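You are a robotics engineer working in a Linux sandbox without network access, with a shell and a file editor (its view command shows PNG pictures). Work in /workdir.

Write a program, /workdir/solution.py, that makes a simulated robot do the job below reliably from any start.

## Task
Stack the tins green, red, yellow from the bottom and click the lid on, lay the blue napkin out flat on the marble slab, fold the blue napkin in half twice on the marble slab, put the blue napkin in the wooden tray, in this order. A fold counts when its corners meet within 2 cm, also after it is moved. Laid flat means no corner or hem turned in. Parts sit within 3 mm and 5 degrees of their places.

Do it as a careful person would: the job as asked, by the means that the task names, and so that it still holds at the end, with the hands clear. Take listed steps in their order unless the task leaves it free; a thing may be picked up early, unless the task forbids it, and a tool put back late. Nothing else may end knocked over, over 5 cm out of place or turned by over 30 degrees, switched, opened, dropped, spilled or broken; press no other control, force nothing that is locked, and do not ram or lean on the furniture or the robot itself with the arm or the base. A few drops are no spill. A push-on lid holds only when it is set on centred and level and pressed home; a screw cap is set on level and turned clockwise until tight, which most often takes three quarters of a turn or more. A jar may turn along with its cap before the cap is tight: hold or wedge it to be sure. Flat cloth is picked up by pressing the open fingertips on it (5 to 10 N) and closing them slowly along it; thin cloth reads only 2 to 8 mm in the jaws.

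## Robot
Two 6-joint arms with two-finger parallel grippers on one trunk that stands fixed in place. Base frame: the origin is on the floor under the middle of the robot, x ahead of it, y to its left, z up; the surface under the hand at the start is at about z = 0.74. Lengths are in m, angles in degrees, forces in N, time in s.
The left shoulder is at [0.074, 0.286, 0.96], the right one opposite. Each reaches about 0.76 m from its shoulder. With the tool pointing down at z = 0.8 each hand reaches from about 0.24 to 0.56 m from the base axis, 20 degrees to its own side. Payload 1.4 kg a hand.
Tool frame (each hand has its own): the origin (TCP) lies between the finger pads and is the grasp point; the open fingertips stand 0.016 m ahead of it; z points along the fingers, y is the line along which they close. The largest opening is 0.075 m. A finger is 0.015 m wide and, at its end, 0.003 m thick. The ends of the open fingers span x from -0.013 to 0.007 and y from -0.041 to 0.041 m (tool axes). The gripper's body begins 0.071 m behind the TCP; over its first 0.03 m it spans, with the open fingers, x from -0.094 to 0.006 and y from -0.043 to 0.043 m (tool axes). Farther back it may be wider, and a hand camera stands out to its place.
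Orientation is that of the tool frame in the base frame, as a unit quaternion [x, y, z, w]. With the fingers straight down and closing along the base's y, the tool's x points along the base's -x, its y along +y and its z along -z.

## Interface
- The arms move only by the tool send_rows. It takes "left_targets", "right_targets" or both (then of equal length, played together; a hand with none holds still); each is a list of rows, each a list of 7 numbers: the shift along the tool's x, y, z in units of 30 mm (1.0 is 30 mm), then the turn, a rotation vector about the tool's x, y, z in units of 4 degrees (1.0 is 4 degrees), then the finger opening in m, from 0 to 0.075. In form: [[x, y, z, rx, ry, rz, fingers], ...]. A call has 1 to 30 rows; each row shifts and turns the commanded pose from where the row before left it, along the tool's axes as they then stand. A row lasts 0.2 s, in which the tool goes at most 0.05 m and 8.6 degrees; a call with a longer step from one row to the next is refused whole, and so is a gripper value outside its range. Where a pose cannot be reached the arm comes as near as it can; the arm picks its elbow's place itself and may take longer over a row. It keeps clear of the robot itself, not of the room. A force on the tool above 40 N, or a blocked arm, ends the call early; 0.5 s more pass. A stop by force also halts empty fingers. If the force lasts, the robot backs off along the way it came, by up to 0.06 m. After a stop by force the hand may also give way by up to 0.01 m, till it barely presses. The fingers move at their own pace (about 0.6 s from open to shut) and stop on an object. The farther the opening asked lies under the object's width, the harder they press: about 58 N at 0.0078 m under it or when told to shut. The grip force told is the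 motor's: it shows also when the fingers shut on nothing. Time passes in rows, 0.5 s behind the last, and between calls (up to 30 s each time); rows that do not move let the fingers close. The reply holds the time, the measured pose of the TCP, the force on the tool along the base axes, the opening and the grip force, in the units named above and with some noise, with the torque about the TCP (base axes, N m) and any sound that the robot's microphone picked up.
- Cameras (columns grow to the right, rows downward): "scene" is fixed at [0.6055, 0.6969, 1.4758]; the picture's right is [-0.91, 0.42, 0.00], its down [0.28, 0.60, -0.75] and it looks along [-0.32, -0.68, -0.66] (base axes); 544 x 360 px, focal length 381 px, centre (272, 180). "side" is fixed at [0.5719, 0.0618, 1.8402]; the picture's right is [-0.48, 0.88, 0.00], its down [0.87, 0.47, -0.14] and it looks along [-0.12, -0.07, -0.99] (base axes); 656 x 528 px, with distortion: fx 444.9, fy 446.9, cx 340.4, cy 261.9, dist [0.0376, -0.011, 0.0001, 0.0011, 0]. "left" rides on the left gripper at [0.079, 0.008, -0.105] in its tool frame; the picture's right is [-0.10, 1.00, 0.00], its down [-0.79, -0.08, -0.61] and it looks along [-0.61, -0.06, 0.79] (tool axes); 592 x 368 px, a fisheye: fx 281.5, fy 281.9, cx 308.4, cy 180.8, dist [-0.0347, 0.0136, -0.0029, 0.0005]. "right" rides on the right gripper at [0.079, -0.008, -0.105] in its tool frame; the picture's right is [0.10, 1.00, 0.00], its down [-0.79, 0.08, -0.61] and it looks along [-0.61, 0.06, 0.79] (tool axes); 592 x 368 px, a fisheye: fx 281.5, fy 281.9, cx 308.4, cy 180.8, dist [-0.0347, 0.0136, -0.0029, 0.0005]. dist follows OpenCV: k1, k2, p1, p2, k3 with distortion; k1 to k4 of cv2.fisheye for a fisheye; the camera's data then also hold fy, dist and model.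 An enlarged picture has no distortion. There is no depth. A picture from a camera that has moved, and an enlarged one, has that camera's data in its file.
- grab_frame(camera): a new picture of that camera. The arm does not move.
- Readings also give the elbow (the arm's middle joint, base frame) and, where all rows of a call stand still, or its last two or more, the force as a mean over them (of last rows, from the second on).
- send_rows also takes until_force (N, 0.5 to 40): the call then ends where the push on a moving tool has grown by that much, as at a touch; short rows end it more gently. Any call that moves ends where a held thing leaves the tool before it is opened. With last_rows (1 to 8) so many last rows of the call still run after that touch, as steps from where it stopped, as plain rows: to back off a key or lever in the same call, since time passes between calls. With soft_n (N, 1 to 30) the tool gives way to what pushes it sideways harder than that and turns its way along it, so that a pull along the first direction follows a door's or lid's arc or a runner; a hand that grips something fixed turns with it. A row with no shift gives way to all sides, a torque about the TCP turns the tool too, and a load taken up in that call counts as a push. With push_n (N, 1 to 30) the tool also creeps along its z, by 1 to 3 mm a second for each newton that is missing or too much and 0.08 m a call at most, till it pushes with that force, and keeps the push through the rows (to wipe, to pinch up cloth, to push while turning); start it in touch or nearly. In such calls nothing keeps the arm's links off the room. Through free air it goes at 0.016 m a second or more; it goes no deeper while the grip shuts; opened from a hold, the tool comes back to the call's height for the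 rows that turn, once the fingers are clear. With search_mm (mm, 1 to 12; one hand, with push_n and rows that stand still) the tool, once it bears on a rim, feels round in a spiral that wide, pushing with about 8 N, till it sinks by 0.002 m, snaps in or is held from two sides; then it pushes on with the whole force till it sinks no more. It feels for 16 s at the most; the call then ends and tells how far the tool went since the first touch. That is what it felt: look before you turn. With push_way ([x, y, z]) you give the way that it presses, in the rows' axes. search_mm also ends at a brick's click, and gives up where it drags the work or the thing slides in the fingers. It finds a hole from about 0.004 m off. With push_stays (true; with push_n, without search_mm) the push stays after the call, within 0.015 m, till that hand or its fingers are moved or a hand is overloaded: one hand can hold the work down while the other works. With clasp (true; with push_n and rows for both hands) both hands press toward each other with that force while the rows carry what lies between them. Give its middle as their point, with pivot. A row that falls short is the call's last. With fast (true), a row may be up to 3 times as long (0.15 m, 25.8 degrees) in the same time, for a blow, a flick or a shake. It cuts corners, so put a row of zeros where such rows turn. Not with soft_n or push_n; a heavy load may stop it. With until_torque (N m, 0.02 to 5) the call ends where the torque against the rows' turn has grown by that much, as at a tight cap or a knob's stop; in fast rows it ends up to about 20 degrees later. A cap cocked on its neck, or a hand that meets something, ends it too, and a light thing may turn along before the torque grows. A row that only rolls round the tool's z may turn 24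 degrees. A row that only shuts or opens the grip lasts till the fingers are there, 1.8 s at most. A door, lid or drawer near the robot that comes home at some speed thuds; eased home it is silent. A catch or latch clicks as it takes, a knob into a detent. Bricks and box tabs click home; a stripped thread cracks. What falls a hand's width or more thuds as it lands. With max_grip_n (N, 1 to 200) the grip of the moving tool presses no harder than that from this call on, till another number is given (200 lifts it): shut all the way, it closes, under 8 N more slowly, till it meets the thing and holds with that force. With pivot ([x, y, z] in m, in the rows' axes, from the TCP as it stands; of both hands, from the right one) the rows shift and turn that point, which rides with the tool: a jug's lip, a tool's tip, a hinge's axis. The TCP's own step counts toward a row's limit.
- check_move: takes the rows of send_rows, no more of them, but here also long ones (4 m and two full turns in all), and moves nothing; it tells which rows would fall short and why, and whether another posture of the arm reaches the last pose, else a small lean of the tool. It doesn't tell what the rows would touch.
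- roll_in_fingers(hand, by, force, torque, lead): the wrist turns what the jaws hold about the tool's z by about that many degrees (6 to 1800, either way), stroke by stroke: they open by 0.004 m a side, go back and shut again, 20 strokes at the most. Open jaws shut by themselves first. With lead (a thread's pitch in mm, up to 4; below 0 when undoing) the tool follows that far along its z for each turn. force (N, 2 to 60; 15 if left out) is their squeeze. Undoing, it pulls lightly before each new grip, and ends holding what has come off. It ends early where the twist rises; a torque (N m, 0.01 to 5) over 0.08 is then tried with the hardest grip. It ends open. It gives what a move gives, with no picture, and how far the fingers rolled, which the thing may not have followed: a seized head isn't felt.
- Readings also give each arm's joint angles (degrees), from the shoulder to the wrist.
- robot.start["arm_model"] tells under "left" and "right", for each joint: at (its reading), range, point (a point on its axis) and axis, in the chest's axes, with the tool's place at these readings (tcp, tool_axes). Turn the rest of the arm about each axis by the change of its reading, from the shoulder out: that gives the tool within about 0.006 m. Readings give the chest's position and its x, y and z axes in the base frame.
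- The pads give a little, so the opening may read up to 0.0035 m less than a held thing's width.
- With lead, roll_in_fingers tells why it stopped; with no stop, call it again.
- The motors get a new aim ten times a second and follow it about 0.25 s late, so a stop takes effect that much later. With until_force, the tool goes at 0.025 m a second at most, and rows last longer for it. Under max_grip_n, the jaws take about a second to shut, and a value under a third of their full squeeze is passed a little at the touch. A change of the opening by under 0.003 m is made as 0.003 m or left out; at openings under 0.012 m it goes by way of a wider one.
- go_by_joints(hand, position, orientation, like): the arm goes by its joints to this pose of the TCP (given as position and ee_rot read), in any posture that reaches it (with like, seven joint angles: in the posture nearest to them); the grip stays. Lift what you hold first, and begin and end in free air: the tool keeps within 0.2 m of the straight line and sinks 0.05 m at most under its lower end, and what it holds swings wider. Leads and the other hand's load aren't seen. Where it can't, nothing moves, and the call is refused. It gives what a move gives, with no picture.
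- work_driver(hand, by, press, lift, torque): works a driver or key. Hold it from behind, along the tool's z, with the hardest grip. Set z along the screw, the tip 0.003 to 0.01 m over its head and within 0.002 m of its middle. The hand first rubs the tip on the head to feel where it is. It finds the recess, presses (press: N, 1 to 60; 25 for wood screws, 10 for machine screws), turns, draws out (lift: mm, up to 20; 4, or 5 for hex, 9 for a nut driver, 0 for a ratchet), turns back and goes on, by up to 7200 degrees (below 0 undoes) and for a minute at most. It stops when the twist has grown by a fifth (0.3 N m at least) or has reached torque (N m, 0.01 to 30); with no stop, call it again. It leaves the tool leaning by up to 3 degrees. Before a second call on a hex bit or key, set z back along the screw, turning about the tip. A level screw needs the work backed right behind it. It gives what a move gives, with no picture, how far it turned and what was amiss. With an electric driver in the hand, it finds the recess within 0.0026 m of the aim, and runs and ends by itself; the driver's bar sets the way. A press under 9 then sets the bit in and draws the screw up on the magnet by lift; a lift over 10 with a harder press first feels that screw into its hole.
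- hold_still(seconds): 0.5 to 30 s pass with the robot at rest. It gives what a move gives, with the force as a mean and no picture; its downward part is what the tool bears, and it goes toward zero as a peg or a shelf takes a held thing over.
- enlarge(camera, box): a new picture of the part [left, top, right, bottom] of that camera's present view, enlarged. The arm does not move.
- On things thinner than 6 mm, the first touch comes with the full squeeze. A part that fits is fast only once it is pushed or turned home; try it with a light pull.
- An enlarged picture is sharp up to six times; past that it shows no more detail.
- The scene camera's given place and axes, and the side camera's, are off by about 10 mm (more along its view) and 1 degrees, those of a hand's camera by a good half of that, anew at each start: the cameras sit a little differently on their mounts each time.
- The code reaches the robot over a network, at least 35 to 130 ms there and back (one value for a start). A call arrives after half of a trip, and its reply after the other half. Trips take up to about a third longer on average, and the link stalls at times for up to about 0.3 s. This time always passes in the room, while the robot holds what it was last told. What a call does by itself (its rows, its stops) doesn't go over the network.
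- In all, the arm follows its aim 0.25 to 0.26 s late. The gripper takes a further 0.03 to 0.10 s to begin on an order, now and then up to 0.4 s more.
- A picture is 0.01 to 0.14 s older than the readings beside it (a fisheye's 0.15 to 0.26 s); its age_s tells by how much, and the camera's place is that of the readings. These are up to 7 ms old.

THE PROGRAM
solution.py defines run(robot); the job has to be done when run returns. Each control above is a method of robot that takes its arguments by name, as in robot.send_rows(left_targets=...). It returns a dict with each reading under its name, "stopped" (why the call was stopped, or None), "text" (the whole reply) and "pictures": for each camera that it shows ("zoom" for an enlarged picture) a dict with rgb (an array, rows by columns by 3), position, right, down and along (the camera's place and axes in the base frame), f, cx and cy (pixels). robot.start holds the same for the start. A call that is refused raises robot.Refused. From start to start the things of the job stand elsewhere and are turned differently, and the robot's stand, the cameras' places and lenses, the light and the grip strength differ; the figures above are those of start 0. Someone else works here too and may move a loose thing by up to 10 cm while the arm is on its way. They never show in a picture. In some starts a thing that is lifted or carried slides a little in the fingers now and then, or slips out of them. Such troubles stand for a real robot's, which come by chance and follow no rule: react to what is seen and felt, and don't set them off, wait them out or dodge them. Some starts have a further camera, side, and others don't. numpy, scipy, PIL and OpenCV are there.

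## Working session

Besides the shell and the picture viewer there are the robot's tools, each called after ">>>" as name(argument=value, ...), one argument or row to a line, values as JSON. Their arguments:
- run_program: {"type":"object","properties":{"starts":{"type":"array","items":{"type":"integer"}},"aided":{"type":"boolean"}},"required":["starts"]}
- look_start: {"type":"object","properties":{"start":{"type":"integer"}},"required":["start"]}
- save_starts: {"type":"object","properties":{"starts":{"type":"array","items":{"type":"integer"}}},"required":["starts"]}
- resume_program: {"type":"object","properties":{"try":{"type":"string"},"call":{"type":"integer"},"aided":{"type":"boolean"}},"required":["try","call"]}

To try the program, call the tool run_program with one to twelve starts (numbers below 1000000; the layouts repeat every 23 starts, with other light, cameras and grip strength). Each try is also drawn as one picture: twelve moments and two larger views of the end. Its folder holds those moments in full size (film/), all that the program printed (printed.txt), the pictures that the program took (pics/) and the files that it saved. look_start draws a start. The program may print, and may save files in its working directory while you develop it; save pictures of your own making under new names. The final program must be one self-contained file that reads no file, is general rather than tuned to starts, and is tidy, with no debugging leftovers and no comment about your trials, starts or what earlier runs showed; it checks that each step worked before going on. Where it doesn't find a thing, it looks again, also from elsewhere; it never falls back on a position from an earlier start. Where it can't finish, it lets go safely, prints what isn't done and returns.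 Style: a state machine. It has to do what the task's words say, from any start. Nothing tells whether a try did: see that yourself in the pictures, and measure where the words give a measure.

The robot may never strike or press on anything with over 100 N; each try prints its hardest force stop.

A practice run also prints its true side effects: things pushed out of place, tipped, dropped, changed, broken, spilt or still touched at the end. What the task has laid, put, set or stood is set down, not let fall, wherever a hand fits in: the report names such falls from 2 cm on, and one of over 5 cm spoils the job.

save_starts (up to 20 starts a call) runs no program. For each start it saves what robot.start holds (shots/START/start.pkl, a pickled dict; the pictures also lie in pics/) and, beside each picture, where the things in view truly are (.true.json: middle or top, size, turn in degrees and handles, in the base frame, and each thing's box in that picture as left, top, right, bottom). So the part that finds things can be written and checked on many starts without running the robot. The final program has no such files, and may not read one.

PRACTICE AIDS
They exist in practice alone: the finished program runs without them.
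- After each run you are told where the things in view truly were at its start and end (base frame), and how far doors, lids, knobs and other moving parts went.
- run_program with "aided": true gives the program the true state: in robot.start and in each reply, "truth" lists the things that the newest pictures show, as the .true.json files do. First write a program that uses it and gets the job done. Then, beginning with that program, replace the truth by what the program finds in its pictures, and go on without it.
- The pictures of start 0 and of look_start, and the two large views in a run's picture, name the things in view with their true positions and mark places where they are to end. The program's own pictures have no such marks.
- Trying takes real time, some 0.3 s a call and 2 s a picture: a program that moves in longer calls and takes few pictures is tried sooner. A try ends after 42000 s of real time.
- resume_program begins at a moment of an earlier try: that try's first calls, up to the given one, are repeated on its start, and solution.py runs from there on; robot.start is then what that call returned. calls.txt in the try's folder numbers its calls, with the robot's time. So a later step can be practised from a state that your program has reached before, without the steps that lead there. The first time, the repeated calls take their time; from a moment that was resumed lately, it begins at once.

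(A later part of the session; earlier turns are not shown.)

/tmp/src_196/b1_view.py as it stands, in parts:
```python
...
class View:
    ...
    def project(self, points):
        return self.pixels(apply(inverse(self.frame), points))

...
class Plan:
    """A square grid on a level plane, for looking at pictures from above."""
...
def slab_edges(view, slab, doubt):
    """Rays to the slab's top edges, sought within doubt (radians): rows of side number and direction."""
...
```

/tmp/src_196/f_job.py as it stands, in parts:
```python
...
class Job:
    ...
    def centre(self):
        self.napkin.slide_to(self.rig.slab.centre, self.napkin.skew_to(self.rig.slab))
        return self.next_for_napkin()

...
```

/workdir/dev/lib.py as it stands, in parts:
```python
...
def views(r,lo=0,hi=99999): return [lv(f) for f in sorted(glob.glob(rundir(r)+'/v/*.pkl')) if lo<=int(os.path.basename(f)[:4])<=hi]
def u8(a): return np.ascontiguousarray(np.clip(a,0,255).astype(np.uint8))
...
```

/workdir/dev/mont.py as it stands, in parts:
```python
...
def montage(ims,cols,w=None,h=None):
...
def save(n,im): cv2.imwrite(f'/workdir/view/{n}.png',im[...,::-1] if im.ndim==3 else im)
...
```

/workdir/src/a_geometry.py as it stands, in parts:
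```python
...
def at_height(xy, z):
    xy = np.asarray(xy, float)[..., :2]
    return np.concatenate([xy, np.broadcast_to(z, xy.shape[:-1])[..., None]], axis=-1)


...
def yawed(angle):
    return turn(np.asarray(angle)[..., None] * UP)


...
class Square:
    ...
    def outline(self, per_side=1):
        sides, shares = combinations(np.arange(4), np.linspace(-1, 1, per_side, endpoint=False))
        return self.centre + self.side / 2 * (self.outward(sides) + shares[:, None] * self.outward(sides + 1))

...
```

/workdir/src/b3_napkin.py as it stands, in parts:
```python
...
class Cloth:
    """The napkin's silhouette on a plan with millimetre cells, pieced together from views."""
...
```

View /workdir/view/v.png

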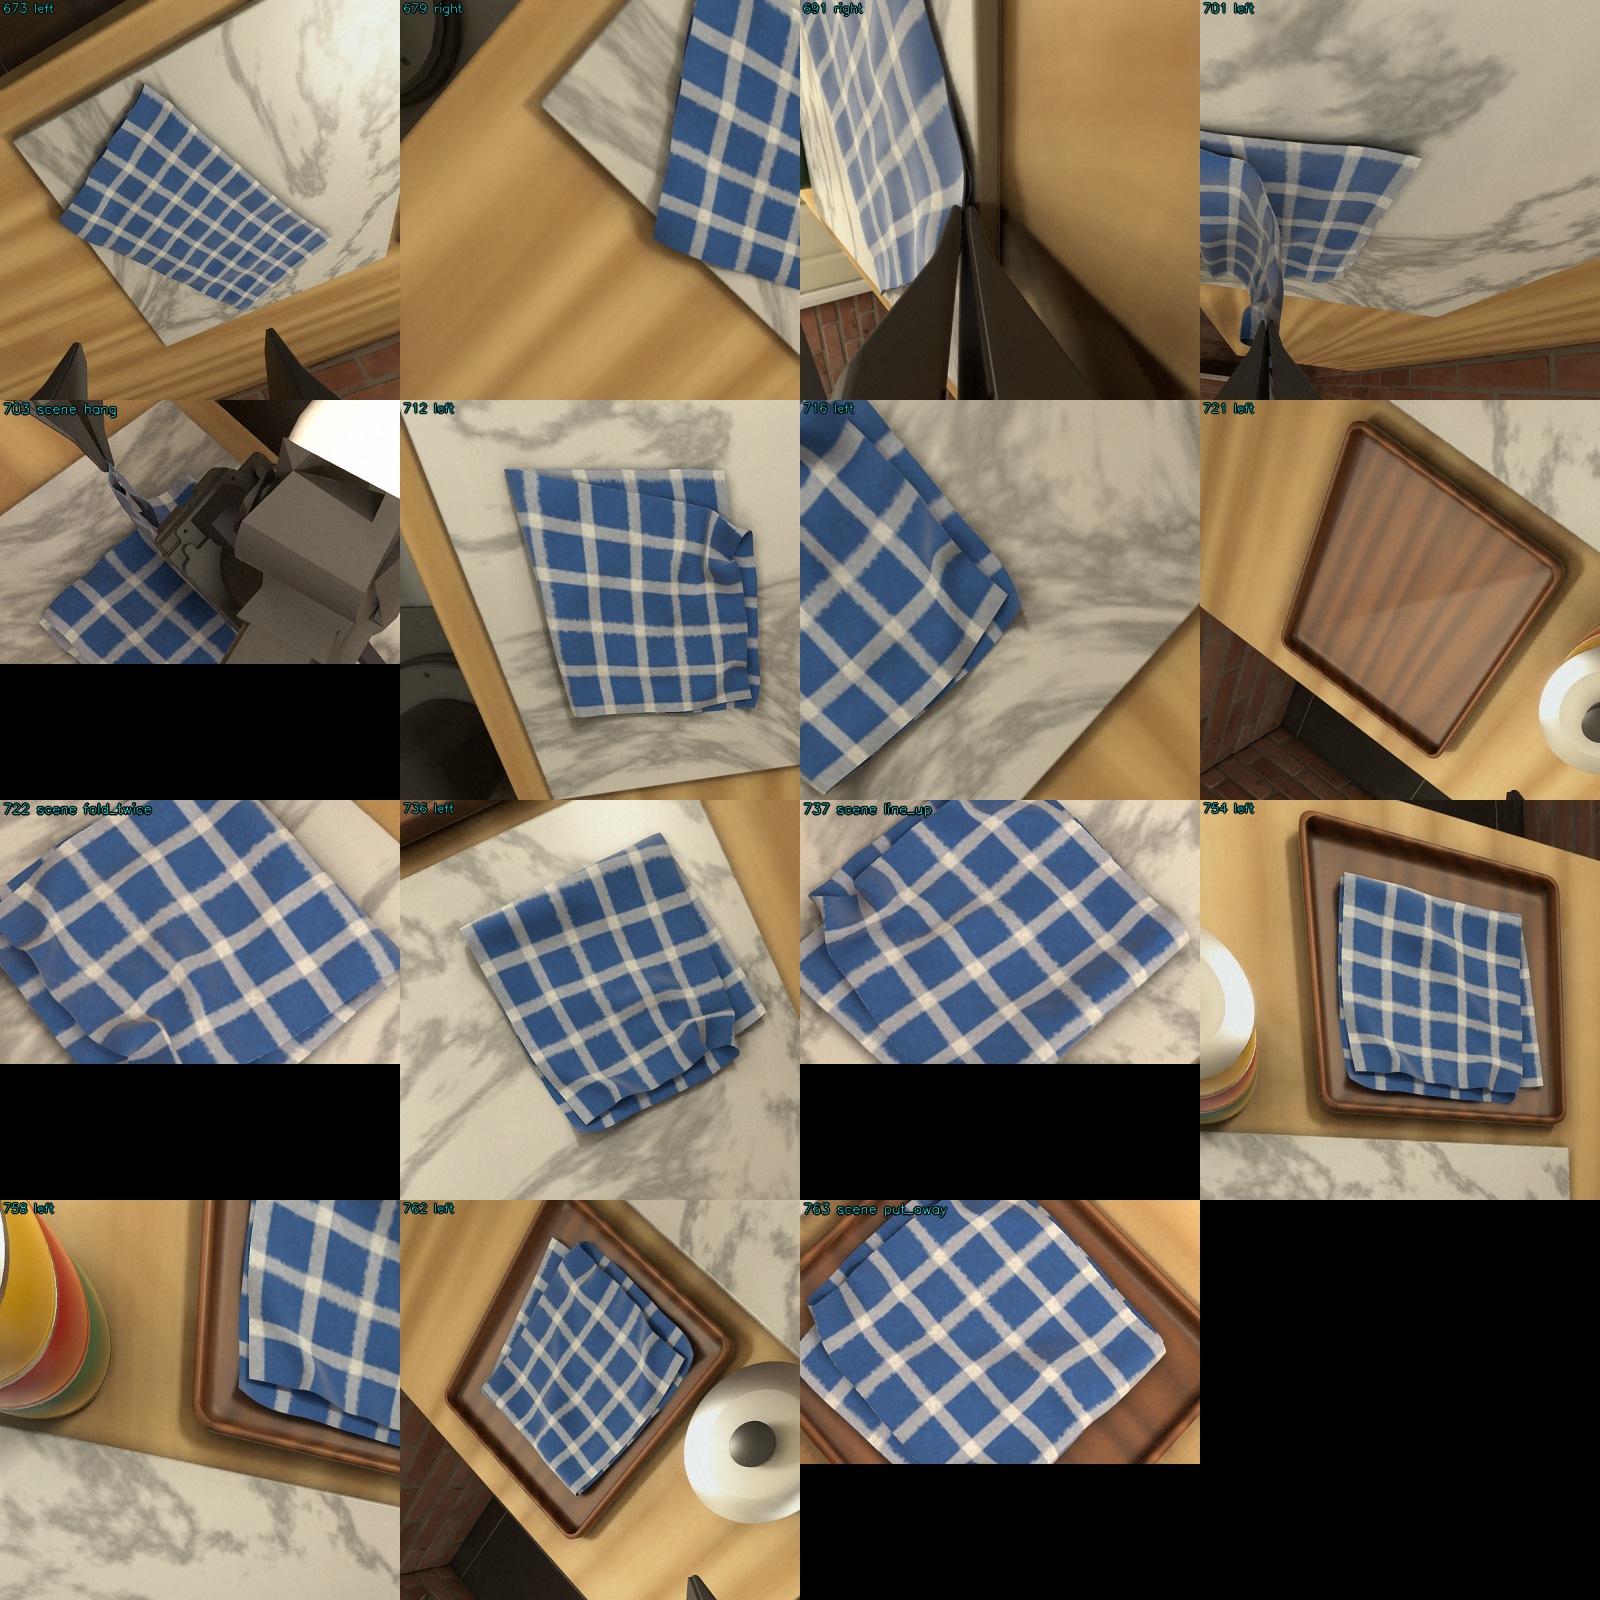

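```bash
cd /workdir/dev && sed -n 90,150p ../src/b1_view.py; cat > t_low.py <<'E'
from lib import *
mm=lambda x:(np.array(x)*1e3).round().astype(int).tolist()
ims=[]
for r,k in(('219',701),('217',667),('196',429),('193',429)):
    d=views(r,k,k)[0]; v=d['v']; sl=d['slab']; T=d['truth']; im=u8(v.rgb); im[v.free==0]//=2
    tc=sl.centre+(np.array(T['blue napkin']['own_corners'])-T['marble slab']['top'])@yawed(sl.yaw).T
    for p in v.project(sl.outline(20)): cv2.circle(im,tuple(np.clip(p,-99,9999).astype(int).tolist()),2,(255,0,0),-1)
    for p in v.project(tc): cv2.circle(im,tuple(np.clip(p,-99,9999).astype(int).tolist()),3,(0,255,0),-1)
    low=tc[np.argsort(tc[:,2])[0]]; c=Cloth(Plan(at_height(low+[0.06,0.06,0],sl.centre[2]),0.12,0.001),[v])
    for p in v.project(c.outline): cv2.circle(im,tuple(np.clip(p,-99,9999).astype(int).tolist()),1,(255,255,0),-1)
    print(r,v.size,v.focal,'eye',mm(v.eye-low),len(slab_edges(v,sl,0.02))); ims.append(im)
save('v',montage(ims,2,800,600))
E
python3 t_low.py
```

```text
def looks_like_wood(rgb):
    red, green, blue = np.moveaxis(rgb, -1, 0)
    return (blue < 0.62 * red) & (red > 70) & (green > 0.58 * red) & (green < 0.95 * red)


def best_square(plan, votes, side):
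    """The square with most votes inside and fewest around it, after its score (1 at best)."""
    best = (-np.inf, None)
    for yaw in np.radians(np.arange(-45, 45, 3)):
        patch = Plan(np.zeros(3), round(0.9 * side / plan.cell) * plan.cell, plan.cell)
        beyond = Square(np.zeros(3), yaw, side).beyond(patch.points)
        inside, around = beyond < 0, (beyond >= 0) & (beyond < 0.08 * side)
        score = cv2.filter2D(votes, -1, (inside / inside.sum() - around / around.sum()) / 2)
        if score.max() > best[0]:
            best = (score.max(), Square(plan.best(score), yaw, side))
    return best


def find_slab(view):
    """The slab's rough place in a view, and how well a marble square on wood fits there."""
    plan = Plan([0.45, 0.0, TABLE_HEIGHT + SLAB_THICKNESS], 0.8, 0.008)
    rgb = view.sample(plan.points)
    return best_square(plan, (looks_like_marble(rgb) * 1.0 - looks_like_wood(rgb)) * view.shows(plan.points), SLAB_SIDE)


def slab_edges(view, slab, doubt):
    """Rays to the slab's top edges, sought within doubt (radians): rows of side number and direction."""
    found = [np.zeros((0, 4))]
    steps = np.arange(-2 * int(doubt * view.focal[0]) - 36, 2 * int(doubt * view.focal[0]) + 37) / 2
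    for side in range(4):
        out, along = slab.outward([side, side + 1])
        edge = slab.centre + slab.side * (out / 2 + np.linspace(-0.475, 0.475, 50)[:, None] * along)
        start = view.project(edge)
        across = unit(view.project(edge + 0.002 * along) - start)[:, ::-1] * [1, -1]
        across *= np.sign(np.sum(across * (view.project(edge + 0.002 * out) - start), 1))[:, None]
        scan = start[:, None] + across[:, None] * steps[:, None]
        rgb = view.read(scan)
        smooth = ndimage.uniform_filter1d(rgb, 8, axis=1)
        fall = -ndimage.gaussian_filter1d(rgb[..., 2], 1.6, axis=1, order=1)
        likely = ((fall > 4) & (fall > np.roll(fall, 1, 1)) & (fall >= np.roll(fall, -1, 1))
                  & np.roll(looks_like_marble(smooth), 8, 1) & np.roll(looks_like_wood(smooth), -26, 1)
                  & (ndimage.minimum_filter1d(view.read(scan, view.free), 25, axis=1) > 0))
        likely[:, :30] = likely[:, -30:] = False
        rows = np.flatnonzero(likely.any(1))
        if len(rows) < 8:
            continue
        at = np.argmax(fall * likely, 1)[rows]
        offset = steps[at] + peak_offset(fall[rows, at - 1], fall[rows, at], fall[rows, at + 1]) / 2
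        rays = view.rays(start[rows] + across[rows] * offset[:, None])
        first, second = np.triu_indices(len(rays), 4)
        in_line = np.abs(unit(np.cross(rays[first], rays[second])) @ rays.T) < 0.0015
        rays = rays[in_line[in_line.sum(1).argmax()]]
        if len(rays) >= 8:
            found.append(np.c_[np.full(len(rays), side), rays])
    return np.concatenate(found)


def edge_misfit(frame, edges, slab):
    """The angles by which edge rays from a camera pose miss the slab's edges, in units of their noise."""
219 [592 592] [361.4 361.4] eye [-79, 259, 132] 58
217 [592 592] [360.4 360.4] eye [-76, 270, 134] 60
196 [592 592] [364.4 364.4] eye [-88, 250, 128] 57
193 [592 592] [389.8 389.8] eye [-226, 238, 221] 69
```

View /workdir/view/v.png

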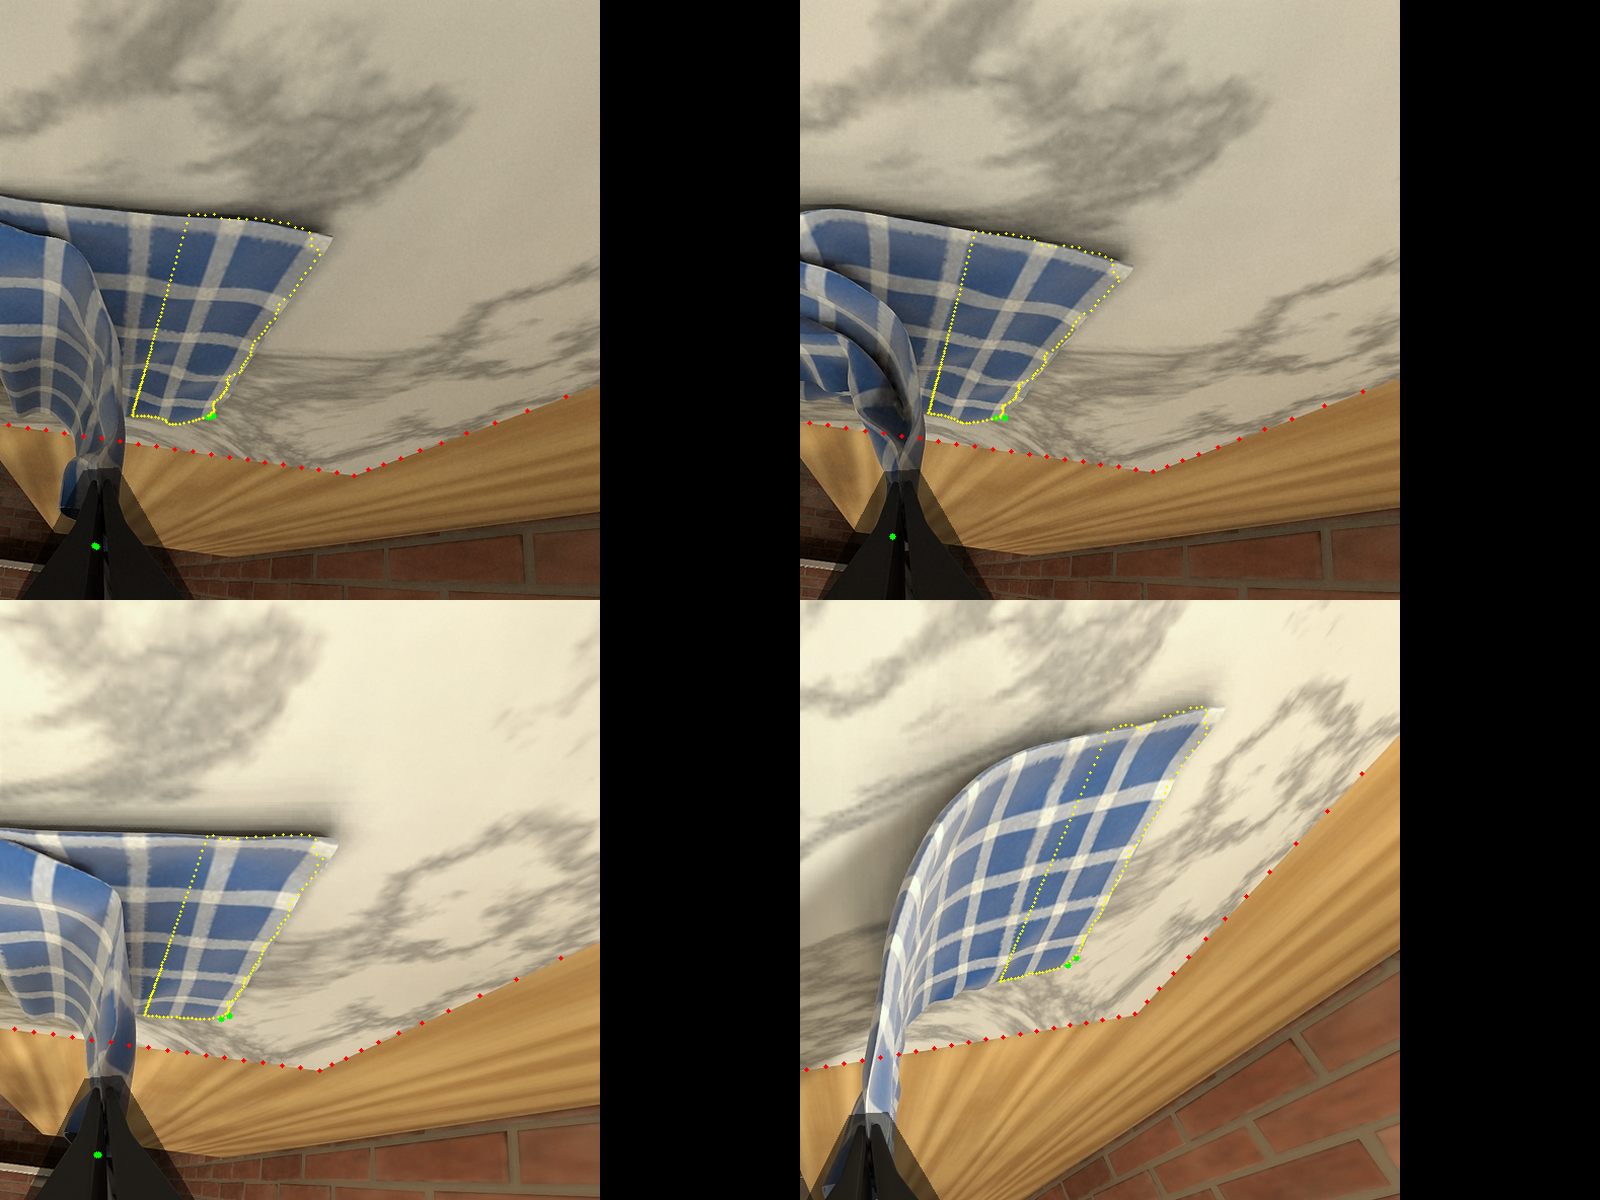

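```bash
cd /workdir && wc -l src/*.py && cat src/e_napkin.py
```

```text
   244 src/a_geometry.py
   180 src/b1_view.py
   127 src/b2_tiffin.py
   167 src/b3_napkin.py
   469 src/c_rig.py
   269 src/d_tiffin.py
   315 src/e_cloth.py
   422 src/e_napkin.py
   163 src/f_job.py
  2356 total


def within_reach(middle, sides, reach):
    """Draws a point between the hands towards the robot till neither hand is farther than reach from its arm's foot."""
    limits = [arm.chain.foot[0] + np.sqrt(reach ** 2 - (middle + side - arm.chain.foot)[1] ** 2) for arm, side in sides.items()]
    return np.r_[min(middle[0], *limits), middle[1:]]


class Napkin:
    """The napkin: how it lies, and how it is spread, folded and put away."""

    def __init__(self, rig):
        self.rig, self.hands = rig, ClothHands(rig)
        self.cloth, self.swatches = None, []
        self.spine = -AHEAD

    @property
    def bench(self):
        """The near middle of the place, in reach of both arms, where the napkin is spread."""
        x, y, z = self.rig.slab.centre
        return np.array([max(x - 0.13, 0.29), y - 0.12, z])

    @property
    def mat(self):
        """Where the middle of the flat napkin belongs: wholly on the slab, and as handy for both arms as that allows."""
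        centre = self.rig.slab.centre
        return centre + np.clip(level(0.42 * AHEAD - centre), -0.015, 0.015)

    @property
    def board(self):
        """The place nearest to that at which the right hand reaches the far corner too."""
        return np.minimum(self.mat, [np.inf, 0.21, np.inf])

    @property
    def lane(self):
        """Where the middle of the doubled napkin belongs: easy to lay out and to fold again."""
        x, y, z = self.rig.slab.centre
        return np.array([np.clip(0.385, x - 0.09, x + 0.02), y - 0.015, z])

    # ------------------------------------------------------------ looking

    def ground(self, centre, reach):
        """A plan of the surface that cloth would lie on; it bridges the step round the slab."""
        plan, slab = Plan(centre, reach, 0.001), self.rig.slab
        bridge = slab.centre[2] - np.maximum(slab.beyond(plan.points) - 0.02, 0) / 3
        plan.points[..., 2] = np.maximum(self.rig.on_surface(plan.points)[..., 2], bridge)
        return plan

    def observe(self, centre, radius=0.21):
        """Looks with a free hand till all of the napkin has been seen, but for the end that the right hand may hold."""
        rig, holders, views = self.rig, self.hands.holders, []
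        arm = rig.left if holders else rig.nearer(centre)
        if not holders:
            rig.rest(rig.other(arm))
        hidden = disc(centre, radius)
        while len(hidden) > 3 and len(views) < 4:
            views.append(rig.go_look(arm, rig.on_surface(np.r_[hidden, ring(centre, radius)])))
            for top, width in (post for name, post in rig.posts.items() if name == "lid"):
                views[-1].cover(np.r_[ring(top, width + 0.004), ring(rig.on_surface(top), width + 0.004)])
            self.cloth = Cloth(self.ground(centre, 0.3), views)
            centre, hidden = self.cloth.centre, self.cloth.hidden
            if holders:
                hidden = hidden[hidden[:, 1] > self.cloth.outline[:, 1].max() - 0.15]

    def look_closer(self, arm, spot):
        """Renews the picture of the napkin round a spot by a view from straight above."""
        self.rig.rest(self.rig.other(arm))
        self.cloth = Cloth(self.cloth.plan, [self.rig.go_look(arm, disc(spot, 0.1)), *self.cloth.views])

    def search(self):
        """Finds the napkin where it was last seen, or else round the slab."""
        slab = self.rig.slab.centre
        zones = [slab + [0.1, -0.32, 0], slab, self.bench + 0.2 * AHEAD, slab + [0.1, 0.3, 0], slab + [0, -0.55, 0]]
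        for zone in zones if self.cloth is None else [self.cloth.centre, *zones]:
            with contextlib.suppress(Setback):
                return self.observe(zone)
        raise Setback("the napkin is nowhere in sight")

    def locate_tray(self):
        """Finds the tray where it was last seen, or else round the slab."""
        rig = self.rig
        zones = [rig.slab.centre + [x, y, 0] for x, y in ((0.1, 0.32), (0.2, 0.3), (0, 0.36), (0.1, -0.32))]
        for zone in zones if rig.tray is None else [rig.tray.centre, *zones]:
            zone = at_height(zone, rig.table + TRAY_HEIGHT)
            for _ in range(2):
                view = rig.go_look(rig.nearer(zone), disc(zone, 0.19))
                score, tray = find_tray(view, zone)
                if score > 0.55 and view.shows(tray.outline(4)).mean() > 0.8:
                    rig.tray = tray
                    return
                zone = tray.centre if score > 0.3 else zone
        raise Setback("the wooden tray is not in sight")

    def shows_near_hem(self):
        right, left = self.cloth.near_hem()
        return (0.2 if self.cloth.share > 0.52 else 0.26) < norm(left - right) < 0.335 and self.cloth.share > 0.45

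    def has_shape(self, depth, width, slack):
        """Whether the napkin is a rectangle of these measures, with no hem or corner in by more than a slack."""
        corners = self.cloth.corners
        sides = np.roll(corners, -1, 0) - corners
        border = (corners + np.linspace(0, 1, 12)[:, None, None] * sides).reshape(-1, 3)
        lacks = [depth, width] * 2 - norm(sides)
        return lacks.min() > -0.03 and max(lacks.max(), self.cloth.gaps(border).max()) < slack

    def is_nearly_flat(self):
        return self.cloth.share > 0.82 and self.has_shape(NAPKIN_SIDE, NAPKIN_SIDE, 0.085)

    def is_flat(self):
        return self.has_shape(0.307, 0.307, 0.011) and self.cloth.share > 0.995

    def is_halved(self):
        return self.cloth.evenness > 0.47 and (self.has_shape(0.154, 0.311, 0.025) or self.has_shape(0.311, 0.154, 0.025))

    def lies_at(self, place):
        return norm(level(self.cloth.centre - place)) < 0.025 and abs(self.skew_to(self.rig.slab)) < 0.12

    def is_on_slab(self):
        return self.rig.slab.beyond(self.cloth.outline).max() < 0.003

    def is_quartered(self):
        return self.cloth.evenness > 0.47 and self.has_shape(0.154, 0.154, 0.025)

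    def is_folded(self):
        return self.is_halved() or self.is_quartered()

    def is_in_tray(self):
        return self.rig.tray.beyond(self.cloth.outline).max() < 0

    # ------------------------------------------------------------ spreading

    def best_bite(self, arm, costs, keenness):
        """The bite at the point of the outline where these costs and those of the pinch are least."""
        cloth = self.cloth
        costs = costs + 30 * np.maximum(arm.distance(cloth.outline) - 0.6, 0)
        options = [(costs[i], Bite(cloth.outline[i], cloth.inward[i], keenness)) for i in np.argsort(costs)[:80:4]]
        return min(options, key=lambda option: option[0] + self.hands.plan_pinches({arm: option[1]})[1])[1]

    def corner_bite(self, arm):
        """A bite on a hem beside what looks most like a free corner."""
        cloth = self.cloth
        merits = 3 * cloth.cornerness + 8 * norm(cloth.outline - cloth.centre)
        tips = merits == ndimage.maximum_filter1d(merits, 21, mode="wrap")
        merits = merits[tips] + self.rig.random.normal(0, 0.3, tips.sum())
        costs = (50 * np.abs(cdist(cloth.outline, cloth.outline[tips]) - 0.03) - merits).min(1)
        return self.best_bite(arm, costs - cloth.hemness, 0.7)

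    def take_corner(self, arm, peel=False):
        """Takes hold near a corner. To peel, and of a folded napkin, it takes the top layer alone, so that folds fall open."""
        cloth, random = self.cloth, self.rig.random
        if self.is_folded():
            corner, inward = self.folded[0], unit(legs_of(self.folded)[0].sum(0))
        elif peel:
            best = np.argmax(cloth.cornerness - 10 * np.maximum(arm.distance(cloth.outline) - 0.6, 0))
            corner, inward = cloth.outline[best], cloth.inward[best]
        else:
            return self.hands.pinch({arm: self.corner_bite(arm)})
        bites = {arm: Bite.astride(corner + random.uniform(0.05, 0.062) * inward, yawed(np.pi / 4) @ inward, 0.042, 3.0)}
        self.hands.touch(bites, 6)
        self.hands.gather(bites, 0.009)

    def is_in_reach(self):
        return self.rig.right.distance(self.folded[0] if self.is_folded() else self.cloth.outline).min() < 0.62

    def fetch(self):
        """Brings the napkin into the right arm's reach."""
        arm = self.rig.left
        self.rig.rest(self.rig.right)
        self.take_corner(arm)
        self.hands.carry({arm: [arm.tip + 0.15 * UP, self.rig.slab.centre + 0.36 * UP, self.bench + [0.08, 0, 0.04]]})
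        self.hands.release([arm])

    def draw_out(self, peel):
        """Lets the napkin hang from the right hand and drags it out to the right, so that a corner trails."""
        rig, arm, slab = self.rig, self.rig.right, self.rig.slab.centre
        start = np.array([self.bench[0] + 0.06, min(slab[1] + 0.13, 0.19), slab[2] + 0.42])
        end = rig.on_surface(start - min(0.52, start[1] + 0.43) * LEFT) + 0.03 * UP
        rig.rest(rig.left)
        self.take_corner(arm, peel)
        self.hands.carry({arm: [arm.tip + 0.15 * UP, at_height((arm.tip + start) / 2, start[2] - 0.01), *drape(start, end)]})
        self.observe(end + 0.31 * LEFT, 0.15)

    def stretch(self):
        """Takes a hem well up from the trailing corner with the left hand and lays the napkin away, folded askew."""
        rig, cloth = self.rig, self.cloth
        spokes = norm(cloth.outline - cloth.outline[norm(cloth.outline - rig.right.tip).argmax()])
        self.hands.pinch({rig.left: self.best_bite(rig.left, 25 * np.abs(spokes - 0.13) - 1.5 * cloth.hemness, 1.0)})
        span = norm(rig.left.tip - rig.right.tip) + 0.02
        sides = {rig.left: span / 2 * LEFT, rig.right: -span / 2 * LEFT}
        end = within_reach(self.bench + 0.28 * AHEAD + 0.04 * UP, sides, 0.7)
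        way = drape(self.bench + 0.27 * UP, end)
        self.hands.carry({arm: [arm.tip + 0.12 * UP, *way + side] for arm, side in sides.items()})
        self.hands.release(sides)
        self.observe(end + [-0.1, 0.04, 0], 0.23)

    def put_down(self):
        """Lowers whatever the hands still hold onto the bench and lets go."""
        hands = self.hands
        hands.holders = [arm for arm in hands.holders if hands.holds_cloth(arm)]
        if hands.holders:
            try:
                middle = np.mean([arm.tip for arm in hands.holders], axis=0)
                if middle[2] > self.bench[2] + 0.07:
                    for arm in set(self.rig.arms) - set(hands.holders):
                        self.rig.rest(arm)
                    hands.carry({arm: [arm.tip - middle + self.bench + [0.12, 0, 0.04]] for arm in hands.holders})
            finally:
                hands.release(hands.holders)

    # ------------------------------------------------------------ laying flat

    def take_near_hem(self, goal):
        """Pinches the near hem with both hands; returns their offsets from its middle once it runs across, and the twist to that."""
        rig = self.rig
        right, left = self.cloth.near_hem()
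        along = unit(level(left - right))
        inward, twist = np.cross(along, UP), np.pi / 2 - bearing(along)
        plans = []
        for insets in itertools.product((0.038, 0.052, 0.066), repeat=2):
            bites = {rig.left: Bite(left - insets[0] * along, inward), rig.right: Bite(right + insets[1] * along, inward)}
            sides = {arm: (bite.edge - (left + right) / 2) @ along * LEFT for arm, bite in bites.items()}
            for arm, side in sides.items():
                bites[arm].later = self.hands.overturn(arm, goal + side, twist)
            plans.append((self.hands.plan_pinches(bites)[1] + 20 * sum(insets), bites, sides))
        _, bites, sides = min(plans, key=lambda plan: plan[0])
        self.hands.pinch(bites)
        return sides, twist

    def lay_flat(self):
        """Lets the napkin hang by its near hem beyond the slab and draws it out towards the robot."""
        slab = self.rig.slab.centre
        end = slab - (NAPKIN_SIDE / 2 - 0.03) * AHEAD + 0.028 * UP
        taut = min((NAPKIN_SIDE + 0.015) / norm(np.subtract(*self.cloth.near_hem())), 1.1)
        sides, twist = self.take_near_hem(end)
        top = within_reach(slab + 0.26 * AHEAD + 0.31 * UP, sides, 0.74)
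        way = np.array([top, *drape(top - 0.05 * UP, end + 0.03 * AHEAD), end])
        self.hands.carry({arm: [arm.tip + 0.14 * UP, *way + taut * side] for arm, side in sides.items()}, twist, 0.9, 0.04)
        self.hands.release(sides)
        self.observe(slab, 0.23)

    def skew_to(self, square):
        """The least twist that sets the napkin's sides along those of a square."""
        near_right, far_right, far_left, near_left = self.cloth.corners
        return wrap(square.yaw - bearing(far_right + far_left - near_right - near_left), np.pi / 2)

    def slide_to(self, place, twist, force=6):
        middle = self.cloth.corners.mean(0)
        self.hands.slide(middle, place, twist, bearing(place - middle), np.array([0.02, 0, 0.05, -0.05]) * self.cloth.share, force)
        self.spine = yawed(twist) @ self.spine
        self.observe(place, norm(self.cloth.corners - middle).max() + 0.015)

    def worst_flaw(self):
        """Where the napkin falls shortest of its square: that spot of the outline, the side's outward direction, and by how much."""
        cloth = self.cloth
        sides = np.roll(cloth.box, -1, 0) - cloth.box
        border = cloth.box[:, None] + np.linspace(0.02, 0.98, 25)[:, None] * sides[:, None]
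        gaps = cloth.gaps(border.reshape(-1, 3)).reshape(4, -1) + np.maximum(0.305 - np.roll(norm(sides), 1), 0)[:, None]
        side = (gaps.max(1) + 2 * gaps.mean(1) + self.rig.random.normal([0, 0.002, -0.004, 0], 0.002)).argmax()
        spot = cloth.outline[norm(cloth.outline - border[side, gaps[side].argmax()]).argmin()]
        return spot, unit(np.cross(sides[side], UP)), gaps[side].max()

    def scrape(self):
        """Slides the worst side off a free edge of the slab and back, so that the edge turns out what is tucked under."""
        slab, (_, side, gap) = self.rig.slab, self.worst_flaw()
        outward = max(slab.outward([0, 2, 3]), key=lambda way: way @ (side + 0.3 * AHEAD))
        twist = wrap(bearing(outward) - bearing(side))
        beyond = slab.centre + min(0.065 + max(1.7 * gap, 0.04), 0.17) * outward - 0.025 * abs(twist) * LEFT
        self.hands.slide(self.cloth.corners.mean(0), beyond, twist, bearing(side), [0, 0.05, -0.05, 0.1, -0.1])
        self.hands.slide(beyond, slab.centre, 0.0, bearing(slab.centre - beyond), [0.1, 0.05, 0, -0.05, -0.1])
        self.observe(slab.centre, 0.23)

    def sweep(self):
        """Brushes outward over the worst flaw, to turn out what lies folded on top."""
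        spot, _, gap = self.worst_flaw()
        inward = unit(self.cloth.inward[norm(self.cloth.outline - spot) < 0.015].sum(0))
        self.hands.sweep(self.rig.nearer(spot), spot + min(gap + 0.025, 0.055) * inward, -inward)
        self.observe(self.cloth.centre, 0.23)

    def slack_line(self):
        """The right and left corner of a hem that lies in waves, or else of a diagonal that is shorter than the other, if any."""
        spans = cdist(self.cloth.corners, self.cloth.corners)
        lacks = {(0, 3): NAPKIN_SIDE - spans[0, 3], (1, 2): NAPKIN_SIDE - spans[1, 2],
                 (0, 2): spans[1, 3] - spans[0, 2], (1, 3): spans[0, 2] - spans[1, 3]}
        return next((line for line, lack in lacks.items() if lack > 0.006), None)

    def smooth(self):
        """Pulls the slack line taut."""
        cloth, (right, left) = self.cloth, self.slack_line()
        spots = {arm: cloth.tip(i) + 0.013 * legs_of(cloth.corners)[i].sum(0) for arm, i in zip(self.rig.arms, (left, right))}
        taut = 1.032 * NAPKIN_SIDE * (np.sqrt(2) if left - right == 2 else 1)
        self.hands.pull_apart(spots, taut - norm(cloth.tip(left) - cloth.tip(right)))
        self.observe(cloth.centre, 0.23)

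    # ------------------------------------------------------------ folding

    def take_middle_line(self, along, later):
        """Pinches up both ends of the middle line. Like the pale hem, it is the edge of a stripe, by which the hands find it."""
        rig, cloth, across = self.rig, self.cloth, np.cross(along, UP)
        beside = np.sign(cloth.hem_tint(-across) - cloth.hem_tint(across)) * STRIPE_WIDTH / 2 * across
        inward = {rig.left: -along, rig.right: along}
        ends = cloth.outline[np.abs((cloth.outline - cloth.corners.mean(0)) @ across) < 0.015]
        spots = {arm: np.median(ends[(ends - cloth.centre) @ way < 0], 0) + 0.008 * way for arm, way in inward.items()}

        def shift(views, arm, point):
            return nearest_stripe(views, point + beside + 0.009 * inward[arm], across)

        bites = {arm: Bite.astride(spot + shift(cloth.views, arm, spot), across, 0.028) for arm, spot in spots.items()}
        for arm, bite in bites.items():
            bite.later = later[arm]
        self.hands.touch(bites, 7, lambda arm: shift([rig.snapshot(arm, ring(arm.tip, 0.05))], arm, arm.tip))
        self.hands.gather(bites)

    def mismatch(self, index, swatch, *others):
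        """How far the top layer's corner, which a swatch shows, lies from a corner of the folded napkin and from other points."""
        self.look_closer(self.rig.nearer(self.folded[index]), self.folded[index])
        corner, legs = self.folded[index], legs_of(self.folded)[index]
        found, fit = swatch.find(self.cloth.views, corner + 0.002 * UP, legs if self.is_quartered() else legs[::-1])
        return norm(level(found - [corner, *others])).max() if fit > 0.75 else np.inf

    def fold_once(self):
        """Lifts the napkin by its middle line and lays the hanging halves out together; returns by how much their corners miss."""
        rig, hands, corners = self.rig, self.hands, self.cloth.corners
        self.swatches = [Swatch(self.cloth.views, *corner) for corner in zip(corners, legs_of(corners))]
        middle, along = corners.mean(0), unit(corners[2:].sum(0) - corners[:2].sum(0))
        sides = {rig.left: 0.15 * LEFT, rig.right: -0.15 * LEFT}
        top, twist = self.lane + [0.19, 0, 0.16], np.pi / 2 - bearing(along)
        rise = np.array([at_height(0.6 * middle + 0.4 * top, top[2] - 0.01), top])
        descent = np.r_[drape(top - [0.07, 0, 0.028], self.lane + [-0.055, 0, 0.015], 0.85), [self.lane + [-0.06, 0, 0.013]]]
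        self.take_middle_line(along, {arm: hands.stiff_carry(arm, descent[-1:] + side, yawed(twist)) for arm, side in sides.items()})
        hands.carry({arm: [arm.tip + 0.05 * UP, *rise + side] for arm, side in sides.items()}, twist)
        rig.wait(1.0)
        hands.carry({arm: descent + side for arm, side in sides.items()}, 0.0, 0.6)
        hands.release(sides)
        self.spine = -AHEAD
        self.observe(self.lane, 0.2)
        return max(self.mismatch(0, self.swatches[1]), self.mismatch(1, self.swatches[2]))

    @property
    def folded(self):
        """The folded napkin's corners on the slab's level, anticlockwise, ending with those of its last fold."""
        corners = at_height(self.cloth.corners, self.rig.slab.centre[2])
        return np.roll(corners, -np.argmax(unit(np.roll(corners, -1, 0) - corners) @ np.cross(self.spine, UP)), 0)

    def overhangs(self):
        """Whether the doubled napkin's near corners stick out from the slab enough for a grip, and too little to droop."""
        near, far = self.folded[:2]
        return 0.014 < self.rig.slab.beyond(near) < 0.022 and abs(bearing(far - near) - 0.5) < 0.2

    def slide_out(self):
        """Turns the doubled napkin askew, and slides it till its near corners overhang the slab's right edge."""
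        slab, corners = self.rig.slab, self.folded
        twist = slab.yaw + np.radians(30) - bearing(corners[1] - corners[0])
        overhang = -0.02 if abs(twist) > 0.25 else 0.02 if slab.beyond(corners[0]) < 0.018 else 0.016
        goal = slab.centre + np.array([max(0.36 - slab.centre[0], -0.1), slab.side / 2 + overhang]) @ slab.outward([0, 3])
        self.slide_to(goal - yawed(twist) @ (corners[0] - corners.mean(0)), twist)
        self.look_closer(self.rig.right, self.folded[0])

    def see_lower_corner(self, guess):
        """Looks from the left hand, past the lifted end, at the far right corner; returns it and its legs."""
        middle = guess + [0.06, 0.06, 0]
        cloth = Cloth(self.ground(middle, 0.12), [self.rig.look(self.rig.left, disc(middle, 0.2))])
        front = cloth.outline[:, 0] > cloth.outline[:, 0].max() - 0.04
        corner = max(cloth.outline[front], key=lambda point: point @ (AHEAD - LEFT))
        start, end = fit_line(cloth.outline[front & (cloth.inward[:, 0] < -0.8)], corner, corner + 0.12 * LEFT)
        legs = unit([np.cross(UP, end - start), end - start])
        return cloth.sharpen(corner, legs), legs

    def fold_twice(self):
        """Turns the near end over onto the far one, held at its corners and at its crease; returns by how much the corners miss."""
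        rig, hands, slab = self.rig, self.hands, self.rig.slab
        near, far, _, crease_end = corners = self.folded
        (onward, leftward), _, _, (crease, _) = legs_of(corners)
        goal = np.r_[max(0.46, slab.centre[0]), slab.centre[1] - 0.125, slab.centre[2]]
        slants = {rig.right: hands.scoop(rig.right, near, legs_of(corners)[0], goal), rig.left: -0.85}
        inward = yawed(slants[rig.left]) @ crease
        hands.pinch({rig.left: Bite(crease_end + 0.021 * (crease - leftward) - 0.03 * inward, inward, 20.0, 0.03,
                                    np.radians((3, 1.5, 4.5)[hands.misses % 3]), hands.overturn(rig.left, goal + 0.14 * LEFT, 1.0))})
        gathered = {rig.left: [-0.007, 0.007], rig.right: [-0.001, 0.003]}
        holds = {arm: level(arm.tip - near) @ np.linalg.pinv([onward, leftward]) + gathered[arm] for arm in rig.arms}
        hands.turn_over({arm: goal + [0, hold[1], 0] for arm, hold in holds.items()}, slants, AHEAD, 0.025,
                        [[-0.18, 0.04, 50], [-0.19, 0.09, 60], [-0.19, 0.13, 70], [-0.19, 0.175, 80],
                         [-0.15, 0.17, 90], [-0.115, 0.15, 100], [-0.09, 0.125, 110], [-0.07, 0.1, 115]])
        corner, legs = self.see_lower_corner(goal)
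        hands.turn_over({arm: corner + hold @ legs for arm, hold in holds.items()}, slants, -legs[0], 0.015,
                        [[-0.06, 0.08, 120], [-0.04, 0.05, 120], [-0.022, 0.028, 120], [-0.008, 0.01, 120]])
        hands.release(rig.arms)
        self.spine = legs[0]
        self.observe(corner + NAPKIN_SIDE / 4 * legs.sum(0), 0.13)
        return self.mismatch(0, self.swatches[0], corner)

    # ------------------------------------------------------------ putting away

    @property
    def trayward(self):
        """The direction along the tray's sides that leads from the slab into it."""
        return max(self.rig.tray.outward(np.arange(4)), key=lambda out: out @ (self.rig.tray.centre - self.rig.slab.centre))

    def line_up(self):
        """Slides the packet to where the slab lies straight before the tray, and turns its last fold that way."""
        slab, tray, corners = self.rig.slab, self.rig.tray, self.folded
        twist = wrap(bearing(self.trayward) - bearing(corners[2:].mean(0) - corners.mean(0)))
        place = tray.centre - (self.trayward @ (tray.centre - slab.centre) - 0.06) * self.trayward
        self.slide_to(slab.centre + np.clip(level(place - slab.centre), -0.11, 0.11), twist, 10)

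    def put_away(self):
        """Pinches the packet across its last fold and draws it over the rim, that fold first; returns by how much its corners miss."""
        rig, tray = self.rig, self.rig.tray
        arm, corners, onward = rig.nearer(tray.centre), self.folded, self.trayward
        edge = corners[2:].mean(0)
        spoke = edge - corners.mean(0)
        twist = wrap(bearing(onward) - bearing(spoke))
        end = at_height(tray.centre + (norm(spoke) - 0.008) * onward, rig.table + TRAY_FLOOR + 0.01)
        way = end + np.array([[-0.26, 0.025], [-0.2, 0.045], [-0.14, 0.055], [-0.09, 0.05], [-0.045, 0.035], [0, 0]]) @ [onward, UP]
        way = way[(way - edge) @ onward >= min((end - edge) @ onward, 0)]
        bite = Bite(edge, -unit(spoke), 20.0, 0.022 + 0.003 * (self.hands.misses % 3), np.radians(8),
                    self.hands.stiff_carry(arm, way, yawed(twist)))
        self.hands.pinch({arm: bite})
        self.hands.carry({arm: [arm.tip + 0.02 * UP + 0.01 * onward, *way]}, twist, 0.0, 0.015, 100)
        self.hands.release([arm])
        self.spine = onward
        self.observe(tray.centre, 0.16)
        return self.mismatch(0, self.swatches[0])
```

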